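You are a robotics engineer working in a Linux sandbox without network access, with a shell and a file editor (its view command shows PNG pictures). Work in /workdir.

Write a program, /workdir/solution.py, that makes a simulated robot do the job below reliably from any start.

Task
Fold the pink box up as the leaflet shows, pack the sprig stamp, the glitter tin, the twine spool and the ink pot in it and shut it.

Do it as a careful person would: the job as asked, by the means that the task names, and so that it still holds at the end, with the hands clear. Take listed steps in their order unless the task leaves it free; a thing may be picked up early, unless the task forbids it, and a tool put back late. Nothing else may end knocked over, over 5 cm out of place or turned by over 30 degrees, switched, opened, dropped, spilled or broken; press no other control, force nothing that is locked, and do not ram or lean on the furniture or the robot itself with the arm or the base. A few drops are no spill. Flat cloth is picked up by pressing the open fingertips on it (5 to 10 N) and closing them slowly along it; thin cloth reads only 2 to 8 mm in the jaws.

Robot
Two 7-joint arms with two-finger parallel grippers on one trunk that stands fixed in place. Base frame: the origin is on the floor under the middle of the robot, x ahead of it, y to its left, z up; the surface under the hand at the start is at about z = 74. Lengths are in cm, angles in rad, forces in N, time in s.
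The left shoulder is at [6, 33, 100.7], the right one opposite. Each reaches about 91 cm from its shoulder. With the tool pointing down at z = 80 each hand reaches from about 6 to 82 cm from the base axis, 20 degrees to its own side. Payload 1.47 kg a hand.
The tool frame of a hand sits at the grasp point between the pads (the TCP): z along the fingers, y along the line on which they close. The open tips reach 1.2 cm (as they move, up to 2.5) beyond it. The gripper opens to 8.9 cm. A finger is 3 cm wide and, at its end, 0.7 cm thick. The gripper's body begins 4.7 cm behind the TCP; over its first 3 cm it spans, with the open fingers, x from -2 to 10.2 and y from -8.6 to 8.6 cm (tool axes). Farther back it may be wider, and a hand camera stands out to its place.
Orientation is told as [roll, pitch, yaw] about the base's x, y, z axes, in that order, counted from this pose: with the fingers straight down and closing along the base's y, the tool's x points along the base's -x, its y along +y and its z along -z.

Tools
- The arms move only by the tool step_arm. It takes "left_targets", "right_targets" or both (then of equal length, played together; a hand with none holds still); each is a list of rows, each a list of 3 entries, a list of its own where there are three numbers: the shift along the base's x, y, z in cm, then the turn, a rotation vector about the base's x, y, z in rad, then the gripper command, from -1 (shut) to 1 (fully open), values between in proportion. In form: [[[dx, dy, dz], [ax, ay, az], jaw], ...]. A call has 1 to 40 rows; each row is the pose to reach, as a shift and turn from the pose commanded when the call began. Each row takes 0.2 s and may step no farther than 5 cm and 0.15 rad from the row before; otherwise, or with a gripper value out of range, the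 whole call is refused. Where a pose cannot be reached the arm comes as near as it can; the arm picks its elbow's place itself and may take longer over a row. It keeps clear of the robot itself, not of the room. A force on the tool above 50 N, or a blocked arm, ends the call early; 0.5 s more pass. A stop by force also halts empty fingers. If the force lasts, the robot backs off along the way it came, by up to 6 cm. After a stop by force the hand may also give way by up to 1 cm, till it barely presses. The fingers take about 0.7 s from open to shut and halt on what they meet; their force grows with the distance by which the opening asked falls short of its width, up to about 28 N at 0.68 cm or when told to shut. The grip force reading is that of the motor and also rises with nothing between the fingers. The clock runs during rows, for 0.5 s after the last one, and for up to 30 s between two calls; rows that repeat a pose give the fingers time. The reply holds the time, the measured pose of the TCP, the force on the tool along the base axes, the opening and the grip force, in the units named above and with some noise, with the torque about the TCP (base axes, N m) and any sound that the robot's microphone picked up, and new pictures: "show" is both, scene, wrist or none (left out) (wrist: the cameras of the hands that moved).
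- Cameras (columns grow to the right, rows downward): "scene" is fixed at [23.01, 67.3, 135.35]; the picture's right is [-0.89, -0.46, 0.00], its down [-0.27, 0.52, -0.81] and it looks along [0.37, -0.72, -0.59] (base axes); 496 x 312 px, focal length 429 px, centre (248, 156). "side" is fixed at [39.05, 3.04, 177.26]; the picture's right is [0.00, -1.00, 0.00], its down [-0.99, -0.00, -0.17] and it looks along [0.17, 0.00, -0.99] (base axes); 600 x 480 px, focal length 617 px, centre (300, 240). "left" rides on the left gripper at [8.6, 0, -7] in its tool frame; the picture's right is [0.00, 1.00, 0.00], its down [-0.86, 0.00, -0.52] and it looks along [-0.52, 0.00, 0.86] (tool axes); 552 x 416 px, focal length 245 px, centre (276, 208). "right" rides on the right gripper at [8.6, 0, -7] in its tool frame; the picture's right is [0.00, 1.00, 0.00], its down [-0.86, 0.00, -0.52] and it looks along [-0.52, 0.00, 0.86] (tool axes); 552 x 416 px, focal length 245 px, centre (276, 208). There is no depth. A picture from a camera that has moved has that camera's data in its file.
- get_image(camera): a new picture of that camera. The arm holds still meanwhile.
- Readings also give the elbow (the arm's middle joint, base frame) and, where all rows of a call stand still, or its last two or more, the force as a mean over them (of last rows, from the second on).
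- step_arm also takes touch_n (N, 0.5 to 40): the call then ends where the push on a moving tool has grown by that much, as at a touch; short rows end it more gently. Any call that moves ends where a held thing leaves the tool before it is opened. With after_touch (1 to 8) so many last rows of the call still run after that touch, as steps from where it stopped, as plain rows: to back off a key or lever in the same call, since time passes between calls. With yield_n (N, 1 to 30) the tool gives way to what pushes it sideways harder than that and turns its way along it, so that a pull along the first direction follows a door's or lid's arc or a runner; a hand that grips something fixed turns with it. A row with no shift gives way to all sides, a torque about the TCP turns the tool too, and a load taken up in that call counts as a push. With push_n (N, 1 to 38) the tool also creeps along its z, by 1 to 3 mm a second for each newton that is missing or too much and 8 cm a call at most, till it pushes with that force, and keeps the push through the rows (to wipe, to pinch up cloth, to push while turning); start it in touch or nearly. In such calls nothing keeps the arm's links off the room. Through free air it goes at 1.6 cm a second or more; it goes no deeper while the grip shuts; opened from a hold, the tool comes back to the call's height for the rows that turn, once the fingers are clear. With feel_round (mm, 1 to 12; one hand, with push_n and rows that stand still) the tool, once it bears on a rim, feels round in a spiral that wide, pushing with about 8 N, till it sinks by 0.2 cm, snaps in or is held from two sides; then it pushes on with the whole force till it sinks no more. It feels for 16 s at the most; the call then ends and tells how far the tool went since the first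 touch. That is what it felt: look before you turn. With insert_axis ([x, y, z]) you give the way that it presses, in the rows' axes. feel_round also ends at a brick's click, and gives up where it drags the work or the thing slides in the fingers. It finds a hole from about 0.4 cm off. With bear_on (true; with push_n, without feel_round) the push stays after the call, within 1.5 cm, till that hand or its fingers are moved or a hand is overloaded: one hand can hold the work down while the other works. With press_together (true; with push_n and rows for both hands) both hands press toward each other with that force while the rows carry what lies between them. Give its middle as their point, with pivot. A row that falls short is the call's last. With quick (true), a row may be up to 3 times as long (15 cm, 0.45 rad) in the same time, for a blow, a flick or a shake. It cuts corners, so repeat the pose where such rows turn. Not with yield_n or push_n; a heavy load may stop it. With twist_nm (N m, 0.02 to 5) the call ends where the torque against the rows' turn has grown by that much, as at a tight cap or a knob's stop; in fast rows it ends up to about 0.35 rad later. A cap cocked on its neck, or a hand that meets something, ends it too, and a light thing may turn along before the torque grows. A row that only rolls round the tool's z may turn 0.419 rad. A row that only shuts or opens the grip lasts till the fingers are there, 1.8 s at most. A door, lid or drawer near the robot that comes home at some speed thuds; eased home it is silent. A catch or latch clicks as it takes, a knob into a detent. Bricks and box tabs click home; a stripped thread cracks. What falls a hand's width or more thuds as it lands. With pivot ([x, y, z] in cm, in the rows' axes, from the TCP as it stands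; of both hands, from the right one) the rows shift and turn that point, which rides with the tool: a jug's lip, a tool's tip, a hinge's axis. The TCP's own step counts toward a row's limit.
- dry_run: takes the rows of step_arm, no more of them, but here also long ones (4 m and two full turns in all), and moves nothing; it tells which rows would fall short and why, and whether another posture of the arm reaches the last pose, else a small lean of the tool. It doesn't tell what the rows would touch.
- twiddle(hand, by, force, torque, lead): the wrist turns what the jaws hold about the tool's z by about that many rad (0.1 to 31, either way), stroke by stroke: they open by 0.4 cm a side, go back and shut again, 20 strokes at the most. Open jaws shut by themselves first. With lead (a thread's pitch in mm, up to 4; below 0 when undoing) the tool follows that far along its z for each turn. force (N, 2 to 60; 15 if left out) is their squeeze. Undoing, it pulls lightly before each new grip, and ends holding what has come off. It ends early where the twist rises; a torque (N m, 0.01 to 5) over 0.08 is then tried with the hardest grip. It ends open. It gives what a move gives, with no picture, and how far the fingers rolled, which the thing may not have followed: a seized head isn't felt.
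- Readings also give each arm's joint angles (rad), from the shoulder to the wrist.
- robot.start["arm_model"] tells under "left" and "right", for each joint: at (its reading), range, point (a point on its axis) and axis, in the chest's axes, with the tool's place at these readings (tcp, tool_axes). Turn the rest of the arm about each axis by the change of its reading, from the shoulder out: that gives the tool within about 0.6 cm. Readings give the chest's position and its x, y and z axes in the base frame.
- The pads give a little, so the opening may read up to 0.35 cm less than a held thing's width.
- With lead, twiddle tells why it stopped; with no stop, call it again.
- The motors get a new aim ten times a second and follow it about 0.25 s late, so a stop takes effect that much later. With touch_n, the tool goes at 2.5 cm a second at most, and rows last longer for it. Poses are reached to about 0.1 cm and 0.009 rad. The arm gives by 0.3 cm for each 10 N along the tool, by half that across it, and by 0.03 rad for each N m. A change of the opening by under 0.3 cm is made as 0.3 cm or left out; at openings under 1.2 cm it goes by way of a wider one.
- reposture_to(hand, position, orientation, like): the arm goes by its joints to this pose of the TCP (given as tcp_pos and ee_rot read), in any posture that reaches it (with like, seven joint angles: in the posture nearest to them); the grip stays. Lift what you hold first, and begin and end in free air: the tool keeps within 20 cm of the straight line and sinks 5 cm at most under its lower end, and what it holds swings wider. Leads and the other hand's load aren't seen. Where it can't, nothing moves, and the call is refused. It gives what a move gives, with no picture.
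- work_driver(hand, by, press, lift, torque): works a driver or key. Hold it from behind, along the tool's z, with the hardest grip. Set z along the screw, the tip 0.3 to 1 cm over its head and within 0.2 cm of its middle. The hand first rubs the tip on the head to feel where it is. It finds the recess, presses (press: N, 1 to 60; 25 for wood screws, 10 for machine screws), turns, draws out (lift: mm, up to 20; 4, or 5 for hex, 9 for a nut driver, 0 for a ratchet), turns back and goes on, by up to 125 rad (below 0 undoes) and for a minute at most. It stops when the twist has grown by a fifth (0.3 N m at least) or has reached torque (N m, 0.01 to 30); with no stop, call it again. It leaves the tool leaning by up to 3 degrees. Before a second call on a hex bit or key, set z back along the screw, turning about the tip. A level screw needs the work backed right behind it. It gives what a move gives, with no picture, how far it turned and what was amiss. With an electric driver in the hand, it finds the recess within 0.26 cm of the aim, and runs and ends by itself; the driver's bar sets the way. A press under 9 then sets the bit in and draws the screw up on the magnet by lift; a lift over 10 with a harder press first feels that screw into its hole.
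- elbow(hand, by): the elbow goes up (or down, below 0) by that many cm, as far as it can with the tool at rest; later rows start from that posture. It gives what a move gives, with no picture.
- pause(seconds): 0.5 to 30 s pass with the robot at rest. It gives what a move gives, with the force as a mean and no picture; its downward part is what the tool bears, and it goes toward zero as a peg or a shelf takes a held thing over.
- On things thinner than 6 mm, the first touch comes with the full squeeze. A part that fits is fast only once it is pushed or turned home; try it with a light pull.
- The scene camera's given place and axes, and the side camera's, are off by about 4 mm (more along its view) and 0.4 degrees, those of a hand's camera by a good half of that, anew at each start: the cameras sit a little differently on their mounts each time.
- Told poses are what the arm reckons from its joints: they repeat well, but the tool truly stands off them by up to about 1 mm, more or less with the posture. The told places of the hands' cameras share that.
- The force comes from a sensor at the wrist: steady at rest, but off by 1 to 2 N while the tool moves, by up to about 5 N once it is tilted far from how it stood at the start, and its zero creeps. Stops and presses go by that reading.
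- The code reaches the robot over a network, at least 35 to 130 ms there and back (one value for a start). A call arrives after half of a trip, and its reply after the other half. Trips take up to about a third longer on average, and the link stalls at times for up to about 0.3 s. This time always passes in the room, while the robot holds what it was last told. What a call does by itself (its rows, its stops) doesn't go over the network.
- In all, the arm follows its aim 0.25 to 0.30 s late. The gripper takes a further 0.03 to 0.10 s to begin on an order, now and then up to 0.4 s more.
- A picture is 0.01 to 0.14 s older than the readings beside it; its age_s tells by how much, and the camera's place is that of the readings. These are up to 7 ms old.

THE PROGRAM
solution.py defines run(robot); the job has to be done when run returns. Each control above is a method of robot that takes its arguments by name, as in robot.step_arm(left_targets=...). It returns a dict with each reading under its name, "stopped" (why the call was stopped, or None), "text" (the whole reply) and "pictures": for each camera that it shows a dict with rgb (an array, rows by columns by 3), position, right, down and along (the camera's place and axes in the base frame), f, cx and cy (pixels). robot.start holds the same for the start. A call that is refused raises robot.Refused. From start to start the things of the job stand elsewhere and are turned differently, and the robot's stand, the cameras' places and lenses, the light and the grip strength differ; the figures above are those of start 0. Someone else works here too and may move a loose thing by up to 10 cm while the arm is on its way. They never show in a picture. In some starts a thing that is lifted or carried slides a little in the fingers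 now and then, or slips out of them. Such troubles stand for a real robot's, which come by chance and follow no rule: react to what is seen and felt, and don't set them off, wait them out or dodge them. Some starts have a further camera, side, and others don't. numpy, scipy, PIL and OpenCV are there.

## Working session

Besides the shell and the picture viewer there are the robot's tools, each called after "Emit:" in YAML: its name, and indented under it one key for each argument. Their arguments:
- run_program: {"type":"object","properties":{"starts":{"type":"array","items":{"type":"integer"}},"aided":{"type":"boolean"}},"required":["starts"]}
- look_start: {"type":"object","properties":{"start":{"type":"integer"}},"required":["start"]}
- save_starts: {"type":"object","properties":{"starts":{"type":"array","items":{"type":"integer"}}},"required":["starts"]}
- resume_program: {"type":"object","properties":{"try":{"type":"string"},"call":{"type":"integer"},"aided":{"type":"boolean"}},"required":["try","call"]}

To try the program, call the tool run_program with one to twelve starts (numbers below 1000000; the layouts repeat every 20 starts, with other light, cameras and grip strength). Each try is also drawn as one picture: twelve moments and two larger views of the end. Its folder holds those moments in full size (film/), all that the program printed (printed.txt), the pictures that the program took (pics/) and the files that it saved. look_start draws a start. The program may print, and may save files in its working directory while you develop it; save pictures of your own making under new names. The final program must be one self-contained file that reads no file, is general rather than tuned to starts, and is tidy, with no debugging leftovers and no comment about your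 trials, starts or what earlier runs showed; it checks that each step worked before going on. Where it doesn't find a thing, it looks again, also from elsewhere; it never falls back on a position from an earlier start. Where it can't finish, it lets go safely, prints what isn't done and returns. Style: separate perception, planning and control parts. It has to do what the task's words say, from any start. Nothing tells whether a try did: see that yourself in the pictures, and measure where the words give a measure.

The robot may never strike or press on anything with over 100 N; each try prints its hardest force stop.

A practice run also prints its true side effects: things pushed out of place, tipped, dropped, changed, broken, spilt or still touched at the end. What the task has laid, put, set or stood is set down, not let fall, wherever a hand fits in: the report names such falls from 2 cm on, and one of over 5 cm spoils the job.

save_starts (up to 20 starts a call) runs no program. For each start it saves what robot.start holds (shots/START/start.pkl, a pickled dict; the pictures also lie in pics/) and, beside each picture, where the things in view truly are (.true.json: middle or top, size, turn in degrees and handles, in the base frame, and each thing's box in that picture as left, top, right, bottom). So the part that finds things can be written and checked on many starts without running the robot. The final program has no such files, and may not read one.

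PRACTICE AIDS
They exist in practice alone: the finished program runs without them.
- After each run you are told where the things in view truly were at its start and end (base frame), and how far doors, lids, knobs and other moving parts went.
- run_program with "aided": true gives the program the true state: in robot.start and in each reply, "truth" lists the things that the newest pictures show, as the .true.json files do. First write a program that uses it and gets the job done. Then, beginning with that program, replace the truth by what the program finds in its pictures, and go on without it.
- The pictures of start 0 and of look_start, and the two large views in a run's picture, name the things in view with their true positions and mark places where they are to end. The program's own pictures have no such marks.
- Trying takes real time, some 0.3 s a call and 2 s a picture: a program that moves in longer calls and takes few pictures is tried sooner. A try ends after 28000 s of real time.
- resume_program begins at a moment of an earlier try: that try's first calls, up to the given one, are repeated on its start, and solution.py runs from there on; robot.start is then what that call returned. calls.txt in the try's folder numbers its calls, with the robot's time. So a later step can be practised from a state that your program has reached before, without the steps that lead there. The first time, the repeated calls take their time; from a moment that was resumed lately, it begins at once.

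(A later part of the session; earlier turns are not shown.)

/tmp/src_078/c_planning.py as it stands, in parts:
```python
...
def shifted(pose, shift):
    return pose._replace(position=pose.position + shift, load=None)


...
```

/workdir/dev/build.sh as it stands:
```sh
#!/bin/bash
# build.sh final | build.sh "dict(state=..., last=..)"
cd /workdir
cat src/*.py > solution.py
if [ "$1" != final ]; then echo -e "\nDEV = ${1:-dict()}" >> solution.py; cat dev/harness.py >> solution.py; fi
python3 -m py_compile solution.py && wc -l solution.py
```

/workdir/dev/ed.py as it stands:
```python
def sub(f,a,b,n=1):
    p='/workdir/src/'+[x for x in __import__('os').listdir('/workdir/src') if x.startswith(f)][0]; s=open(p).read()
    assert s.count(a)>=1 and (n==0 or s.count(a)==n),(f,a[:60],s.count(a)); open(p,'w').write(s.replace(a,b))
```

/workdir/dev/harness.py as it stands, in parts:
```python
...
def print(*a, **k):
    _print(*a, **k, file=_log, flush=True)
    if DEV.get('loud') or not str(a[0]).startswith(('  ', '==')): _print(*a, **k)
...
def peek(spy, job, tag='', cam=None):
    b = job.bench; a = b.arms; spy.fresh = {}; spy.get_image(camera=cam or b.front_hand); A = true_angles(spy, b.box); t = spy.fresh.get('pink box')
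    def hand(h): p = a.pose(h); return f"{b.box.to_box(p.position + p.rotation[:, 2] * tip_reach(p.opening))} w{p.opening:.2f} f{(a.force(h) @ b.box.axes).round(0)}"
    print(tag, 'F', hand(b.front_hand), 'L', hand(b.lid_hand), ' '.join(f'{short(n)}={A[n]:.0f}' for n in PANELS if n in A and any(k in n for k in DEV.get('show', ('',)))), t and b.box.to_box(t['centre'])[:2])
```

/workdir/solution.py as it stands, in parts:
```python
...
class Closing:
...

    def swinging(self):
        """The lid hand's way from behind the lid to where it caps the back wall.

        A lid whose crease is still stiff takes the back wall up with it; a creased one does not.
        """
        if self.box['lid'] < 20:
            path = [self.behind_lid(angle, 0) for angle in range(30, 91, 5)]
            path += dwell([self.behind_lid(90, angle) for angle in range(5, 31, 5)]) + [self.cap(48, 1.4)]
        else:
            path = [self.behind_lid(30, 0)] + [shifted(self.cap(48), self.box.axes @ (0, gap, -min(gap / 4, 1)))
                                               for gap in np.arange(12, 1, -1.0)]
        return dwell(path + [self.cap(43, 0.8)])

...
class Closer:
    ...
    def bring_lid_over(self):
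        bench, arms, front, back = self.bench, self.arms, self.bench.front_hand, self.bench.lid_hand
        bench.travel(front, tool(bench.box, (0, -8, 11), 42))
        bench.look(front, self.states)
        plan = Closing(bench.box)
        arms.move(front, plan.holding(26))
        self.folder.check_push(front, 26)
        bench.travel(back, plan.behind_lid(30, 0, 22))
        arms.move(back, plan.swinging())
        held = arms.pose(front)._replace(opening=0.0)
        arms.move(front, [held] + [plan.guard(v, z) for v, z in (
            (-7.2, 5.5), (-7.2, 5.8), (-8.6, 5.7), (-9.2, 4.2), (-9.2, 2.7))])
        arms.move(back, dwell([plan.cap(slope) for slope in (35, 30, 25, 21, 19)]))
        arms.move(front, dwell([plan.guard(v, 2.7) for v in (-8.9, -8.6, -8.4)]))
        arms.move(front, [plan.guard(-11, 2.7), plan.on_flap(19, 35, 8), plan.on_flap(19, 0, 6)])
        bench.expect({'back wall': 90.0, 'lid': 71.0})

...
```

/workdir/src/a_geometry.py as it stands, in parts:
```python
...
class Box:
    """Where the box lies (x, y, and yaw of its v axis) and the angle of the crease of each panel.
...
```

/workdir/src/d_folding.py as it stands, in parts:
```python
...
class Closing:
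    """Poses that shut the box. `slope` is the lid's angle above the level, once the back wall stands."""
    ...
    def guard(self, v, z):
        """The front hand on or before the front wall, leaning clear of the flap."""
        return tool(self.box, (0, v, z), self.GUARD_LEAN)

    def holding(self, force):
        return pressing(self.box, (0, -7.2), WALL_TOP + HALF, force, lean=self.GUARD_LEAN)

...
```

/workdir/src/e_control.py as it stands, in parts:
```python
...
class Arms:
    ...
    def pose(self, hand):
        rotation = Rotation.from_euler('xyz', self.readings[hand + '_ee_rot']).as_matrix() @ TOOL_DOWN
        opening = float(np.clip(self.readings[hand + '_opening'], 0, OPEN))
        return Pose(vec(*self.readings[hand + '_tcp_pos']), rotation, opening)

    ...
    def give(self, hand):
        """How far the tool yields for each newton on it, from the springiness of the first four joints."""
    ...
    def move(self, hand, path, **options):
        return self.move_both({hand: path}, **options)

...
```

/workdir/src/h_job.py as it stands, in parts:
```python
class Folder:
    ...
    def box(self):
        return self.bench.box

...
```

View /workdir/v/m.png

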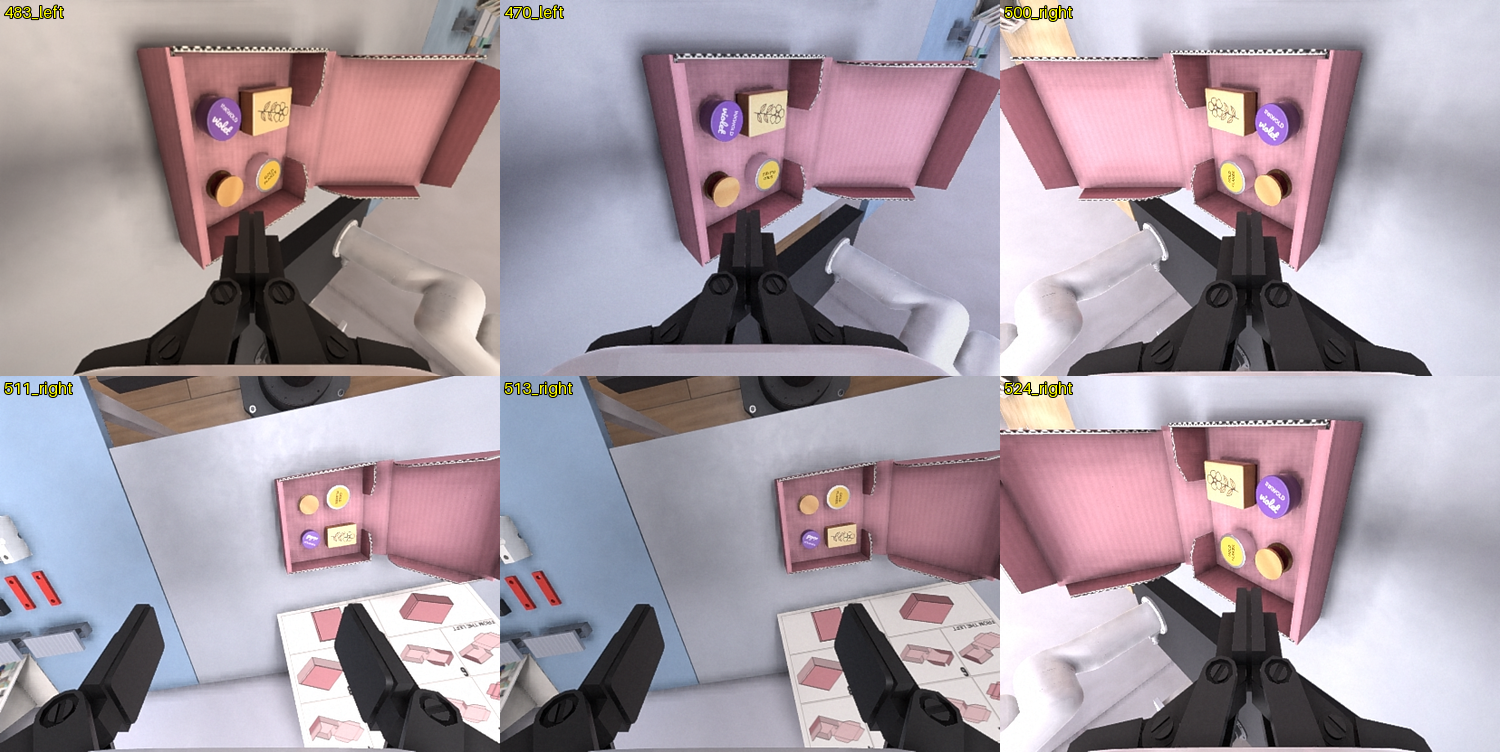

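```bash
cd /workdir; cat > dev/x.py <<'E'
spy.get_image(camera='right'); spy.get_image(camera='scene'); t = spy.truth['pink box']; print(t['centre'], t['yaw'])
bench.box = Box({'x': t['centre'][0], 'y': t['centre'][1], 'yaw': t['yaw'] + 90})
F, L = bench.front_hand, bench.lid_hand
peek(spy, job, 'swung')
held = arms.pose(F)._replace(opening=0.0)
for dv, dz in ((0, 0), (0, 0.4), (0, 0.8), (-1.4, 0.7)):
    arms.move(F, [shifted(held, bench.box.axes @ (0, dv, dz))] * 2); peek(spy, job, f'{dv} {dz}')
E
dev/build.sh "dict(snippet='/workdir/dev/x.py', loud=True, show=('lid','back wall','flap'))"
```

```text
2264 solution.py
```

Emit:
resume_program:
  try: "091_start109"
  call: 450
  aided: true

```text
start 109: the program ran to its end; ended at 970 s after 11 calls; force stops 0; side effects: kit box roll is still touched; kit box lid is still touched; picture: runs/092_start109/film.png
truly, at the start (base frame, cm): pink box middle [41.5, 0.2, 74.1], turned -19.0 degrees; sprig stamp middle [55.9, -16.8, 75.1], turned -49.0 degrees; pink box inside top [41.5, 0.4, 74.3], turned -19.0 degrees; glitter tin middle [78.2, 25.6, 75.0], turned -30.0 degrees; twine spool middle [34.7, -27.8, 75.0], turned -116.0 degrees; ink pot middle [57.9, 34.9, 75.0], turned -145.0 degrees; pink box right front ear middle [48.2, -13.5, 74.1], turned to -0.0 degrees (shut 90.0, open 0.0); pink box front wall middle [38.0, -9.6, 74.1], turned to -0.0 degrees (shut 90.0, open 0.0); pink box wall top middle [37.2, -12.1, 74.1], turned to -0.0 degrees (shut 90.0, open 0.0); pink box inner wall middle [36.3, -14.5, 74.1], turned to 0.0 degrees (shut 90.0, open 0.0); pink box right side middle [51.8, -3.4, 74.1], turned to 0.0 degrees (shut 90.0, open 0.0); pink box lid middle [48.2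, 19.4, 74.1], turned to 0.0 degrees (shut 90.0, open 0.0); pink box left front ear middle [27.7, -6.3, 74.1], turned to -0.0 degrees (shut 90.0, open 0.0); pink box left lid wing middle [39.0, 23.0, 74.1], turned to 0.0 degrees (shut 90.0, open 0.0); pink box lid flap middle [51.4, 28.3, 74.1], turned to 0.0 degrees (shut 90.0, open 0.0); pink box back wall middle [44.9, 10.0, 74.1], turned to -0.0 degrees (shut 90.0, open 0.0)
truly, at the end (base frame, cm): pink box middle [43.9, -8.5, 74.2], turned -3.0 degrees; sprig stamp middle [47.7, -5.5, 75.4], turned -3.0 degrees; pink box inside top [43.9, -8.4, 74.3], turned -3.0 degrees; glitter tin middle [40.3, -5.7, 75.3], turned -10.0 degrees; twine spool middle [40.4, -11.0, 75.3], turned -137.0 degrees; ink pot middle [47.2, -11.4, 75.4], turned -119.0 degrees; pink box wall top middle [43.6, -16.4, 78.7], turned to 89.0 degrees (shut 90.0, open 0.0); pink box front wall middle [43.6, -16.7, 76.4], turned to 89.3 degrees (shut 90.0, open 0.0); pink box inner wall middle [43.6, -16.0, 76.4], turned to 90.1 degrees (shut 90.0, open 0.0); pink box back wall middle [44.3, -0.4, 76.4], turned to 90.5 degrees (shut 90.0, open 0.0); pink box lid middle [44.1, -5.6, 84.3], turned to 41.8 degrees (shut 90.0, open 0.0); pink box left front ear middle [37.8, -16.1, 76.4], turned to 89.5 degrees (shut 90.0, open 0.0); pink box right front ear middle [49.4, -16.6, 76.4], turned to 89.5 degrees (shut 90.0, open 0.0); pink box left back ear middle [38.2, -0.5, 76.4], turned to 90.1 degrees (shut 90.0, open 0.0); pink box right back ear middle [50.4, -1.0, 76.4], turned to 90.1 degrees (shut 90.0, open 0.0); pink box left lid wing middle [36.0, -6.7, 83.4], turned to 95.8 degrees (shut 90.0, open 0.0)
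truly, parts that move: pink box right front ear turns from 90 (shut) to 0 (open) degrees: -0 at the start, -0 to 150 on the way, 89.5 at the end; pink box front wall turns from 90 (shut) to 0 (open) degrees: -0 at the start, -0 to 90.5 on the way, 89.3 at the end; pink box wall top turns from 90 (shut) to 0 (open) degrees: -0 at the start, -0 to 98.8 on the way, 89 at the end; pink box inner wall turns from 90 (shut) to 0 (open) degrees: 0 at the start, -1 to 109.5 on the way, 90.1 at the end; pink box right side turns from 90 (shut) to 0 (open) degrees: 0 at the start, 0 to 92 on the way, 89.1 at the end; pink box lid turns from 90 (shut) to 0 (open) degrees: 0 at the start, -0.6 to 45.7 on the way, 41.8 at the end; pink box left front ear turns from 90 (shut) to 0 (open) degrees: -0 at the start, -0 to 149.6 on the way, 89.5 at the end; pink box left lid wing turns from 90 (shut) to 0 (open) degrees: 0 at the start, 0 to 160 on the way, 95.8 at the end
[44.2, -7.5, 74.2] -2.0
swung F [-0.06 -7.21  4.96] w0.00 f[ 2.  0. 24.] L [-0.25  6.03  6.48] w8.89 f[-2.  1.  2.] back_wall=91 lid=45 [0. 0.]
0 0 F [-0.06 -7.21  4.96] w0.00 f[ 2.  0. 24.] L [-0.26  6.04  6.47] w8.89 f[-2.  1.  2.] back_wall=91 lid=45 [0. 0.]
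0 0.4 F [-0.07 -7.22  5.  ] w0.00 f[ 4.  0. 16.] L [-0.26  6.02  6.46] w8.89 f[-2.  1.  2.] back_wall=91 lid=45 flap=56 [0. 0.]
0 0.8 F [-0.23 -7.3   5.07] w0.00 f[ 4. -1.  7.] L [-0.25  6.02  6.46] w8.89 f[-2.  1.  2.] back_wall=91 lid=46 flap=56 [-0.1 -0. ]
-1.4 0.7 F [-0.47 -8.36  5.04] w0.00 f[ 1.  4. 11.] L [-0.27  5.98  6.46] w8.87 f[-2. -0.  2.] back_wall=90 lid=42 [-0.26 -1.01]
```

```bash
cd /workdir; cat > dev/x.py <<'E'
spy.get_image(camera='right'); spy.get_image(camera='scene'); t = spy.truth['pink box']
bench.box = Box({'x': t['centre'][0], 'y': t['centre'][1], 'yaw': t['yaw'] + 90})
F, L = bench.front_hand, bench.lid_hand
plan = Closing(bench.box)
last = plan.holding(26)[-1]; arms.aim[F] = shifted(last, -arms.give(F) @ last.load)
held = arms.pose(F)._replace(opening=0.0)
arms.move(F, [held]); peek(spy, job, 'held')
for v, z in ((-7.2, 5.5), (-7.2, 5.8), (-8.6, 5.7), (-8.9, 4.95), (-9.2, 4.2)):
    arms.move(F, [plan.guard(v, z)]); peek(spy, job, f'{v} {z}')
E
dev/build.sh "dict(snippet='/workdir/dev/x.py', loud=True, show=('lid','back wall','flap'))"
```

```text
2264 solution.py
```

Emit:
resume_program:
  try: "091_start109"
  call: 450
  aided: true

```text
start 109: the program ran to its end; ended at 971 s after 14 calls; force stops 0; side effects: kit box front is still touched; kit box roll is still touched; kit box lid is still touched; picture: runs/093_start109/film.png
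truly, at the start (base frame, cm): pink box middle [41.5, 0.2, 74.1], turned -19.0 degrees; sprig stamp middle [55.9, -16.8, 75.1], turned -49.0 degrees; pink box inside top [41.5, 0.4, 74.3], turned -19.0 degrees; glitter tin middle [78.2, 25.6, 75.0], turned -30.0 degrees; twine spool middle [34.7, -27.8, 75.0], turned -116.0 degrees; ink pot middle [57.9, 34.9, 75.0], turned -145.0 degrees; pink box right front ear middle [48.2, -13.5, 74.1], turned to -0.0 degrees (shut 90.0, open 0.0); pink box front wall middle [38.0, -9.6, 74.1], turned to -0.0 degrees (shut 90.0, open 0.0); pink box wall top middle [37.2, -12.1, 74.1], turned to -0.0 degrees (shut 90.0, open 0.0); pink box inner wall middle [36.3, -14.5, 74.1], turned to 0.0 degrees (shut 90.0, open 0.0); pink box right side middle [51.8, -3.4, 74.1], turned to 0.0 degrees (shut 90.0, open 0.0); pink box lid middle [48.2, 19.4, 74.1], turned to 0.0 degrees (shut 90.0, open 0.0); pink box left front ear middle [27.7, -6.3, 74.1], turned to -0.0 degrees (shut 90.0, open 0.0); pink box left lid wing middle [39.0, 23.0, 74.1], turned to 0.0 degrees (shut 90.0, open 0.0); pink box lid flap middle [51.4, 28.3, 74.1], turned to 0.0 degrees (shut 90.0, open 0.0); pink box back wall middle [44.9, 10.0, 74.1], turned to -0.0 degrees (shut 90.0, open 0.0)
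truly, at the end (base frame, cm): pink box middle [44.3, -8.6, 74.2], turned -1.0 degrees; sprig stamp middle [48.0, -5.5, 75.5], turned -1.0 degrees; pink box inside top [44.3, -8.5, 74.4], turned -1.0 degrees; glitter tin middle [40.5, -5.9, 75.4], turned -8.0 degrees; twine spool middle [40.9, -11.2, 75.3], turned -135.0 degrees; ink pot middle [47.6, -11.4, 75.4], turned -118.0 degrees; pink box wall top middle [44.1, -16.5, 78.7], turned to 88.9 degrees (shut 90.0, open 0.0); pink box front wall middle [44.1, -16.8, 76.4], turned to 89.3 degrees (shut 90.0, open 0.0); pink box inner wall middle [44.1, -16.1, 76.5], turned to 90.2 degrees (shut 90.0, open 0.0); pink box back wall middle [44.4, -0.5, 76.5], turned to 90.5 degrees (shut 90.0, open 0.0); pink box lid middle [44.3, -5.7, 84.5], turned to 41.2 degrees (shut 90.0, open 0.0); pink box left back ear middle [38.3, -0.7, 76.5], turned to 90.1 degrees (shut 90.0, open 0.0); pink box right back ear middle [50.6, -0.9, 76.5], turned to 90.1 degrees (shut 90.0, open 0.0); pink box left lid wing middle [36.3, -7.0, 83.5], turned to 95.8 degrees (shut 90.0, open 0.0); pink box right lid wing middle [52.5, -7.3, 83.5], turned to 90.3 degrees (shut 90.0, open 0.0); pink box lid flap middle [44.2, -12.6, 89.9], turned to 55.8 degrees (shut 90.0, open 0.0)
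truly, parts that move: pink box right front ear turns from 90 (shut) to 0 (open) degrees: -0 at the start, -0 to 89.6 on the way, 89.6 at the end; pink box front wall turns from 90 (shut) to 0 (open) degrees: -0 at the start, -0 to 89.5 on the way, 89.3 at the end; pink box wall top turns from 90 (shut) to 0 (open) degrees: -0 at the start, -0 to 88.9 on the way, 88.9 at the end; pink box inner wall turns from 90 (shut) to 0 (open) degrees: 0 at the start, 0 to 90.2 on the way, 90.2 at the end; pink box right side turns from 90 (shut) to 0 (open) degrees: 0 at the start, 0 to 0 on the way, 0 at the end; pink box lid turns from 90 (shut) to 0 (open) degrees: 0 at the start, 0 to 45 on the way, 41.2 at the end; pink box left front ear turns from 90 (shut) to 0 (open) degrees: -0 at the start, -0 to -0 on the way, -0 at the end; pink box left lid wing turns from 90 (shut) to 0 (open) degrees: 0 at the start, 0 to 95.8 on the way, 95.8 at the end
held F [-0.06 -7.21  5.06] w0.00 f[-1. -1.  8.] L [-0.26  6.02  6.46] w8.89 f[-2.  1.  2.] back_wall=91 lid=45 flap=56 [0. 0.]
-7.2 5.5 F [-0.1  -7.13  5.31] w0.00 f[0. 0. 0.] L [-0.25  5.98  6.44] w8.89 f[-2.  0.  2.] back_wall=90 lid=42 flap=56 [ 0.14 -1.1 ]
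-7.2 5.8 F [-0.08 -7.22  5.63] w0.00 f[0. 0. 0.] L [-0.25  5.98  6.43] w8.87 f[-2. -1.  3.] back_wall=91 lid=41 flap=56 [ 0.14 -1.1 ]
-8.6 5.7 F [-0.11 -8.58  5.51] w0.00 f[-0.  0.  0.] L [-0.25  5.99  6.42] w8.87 f[-2.  0.  2.] back_wall=91 lid=41 flap=56 [ 0.14 -1.1 ]
-8.9 4.95 F [-0.16 -8.74  5.07] w0.00 f[-2.  2.  8.] L [-0.25  6.    6.43] w8.87 f[-2.  0.  2.] back_wall=91 lid=41 flap=56 [ 0.14 -1.1 ]
-9.2 4.2 F [-0.17 -8.78  4.92] w0.00 f[-6.  5. 23.] L [-0.28  5.99  6.46] w8.87 f[-2. -0.  3.] back_wall=90 lid=41 flap=56 [ 0.14 -1.1 ]
```

```bash
cd /workdir; cat > /tmp/e1.py <<'E'
exec(open('/workdir/dev/ed.py').read())
sub('h', '''        held = arms.pose(front)._replace(opening=0.0)
        arms.move(front, [held] + [plan.guard(v, z) for v, z in (
            (-7.2, 5.5), (-7.2, 5.8), (-8.6, 5.7), (-9.2, 4.2), (-9.2, 2.7))])
''', '''        arms.move(front, [arms.pose(front)._replace(opening=0.0)] + plan.stepping_down())
''')
sub('d', '''    def swinging(self):''', '''    def stepping_down(self):
        """From on the front wall to before it, in a wide bow: the lid's spring shoves the freed box forward."""
        bow = [(-7.2, 5.5), (-7.2, 5.9), (-11.5, 6.0), (-12.3, 2.7)] + [(v, 2.7) for v in np.linspace(-11.3, -9.2, 4)]
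        return [self.guard(v, z) for v, z in bow]

    def swinging(self):''')
E
python3 /tmp/e1.py; awk 'length>120{print FILENAME": "FNR": "length}' src/*.py; dev/build.sh final; cp solution.py keep/final_b.py
```

```text
2150 solution.py
```

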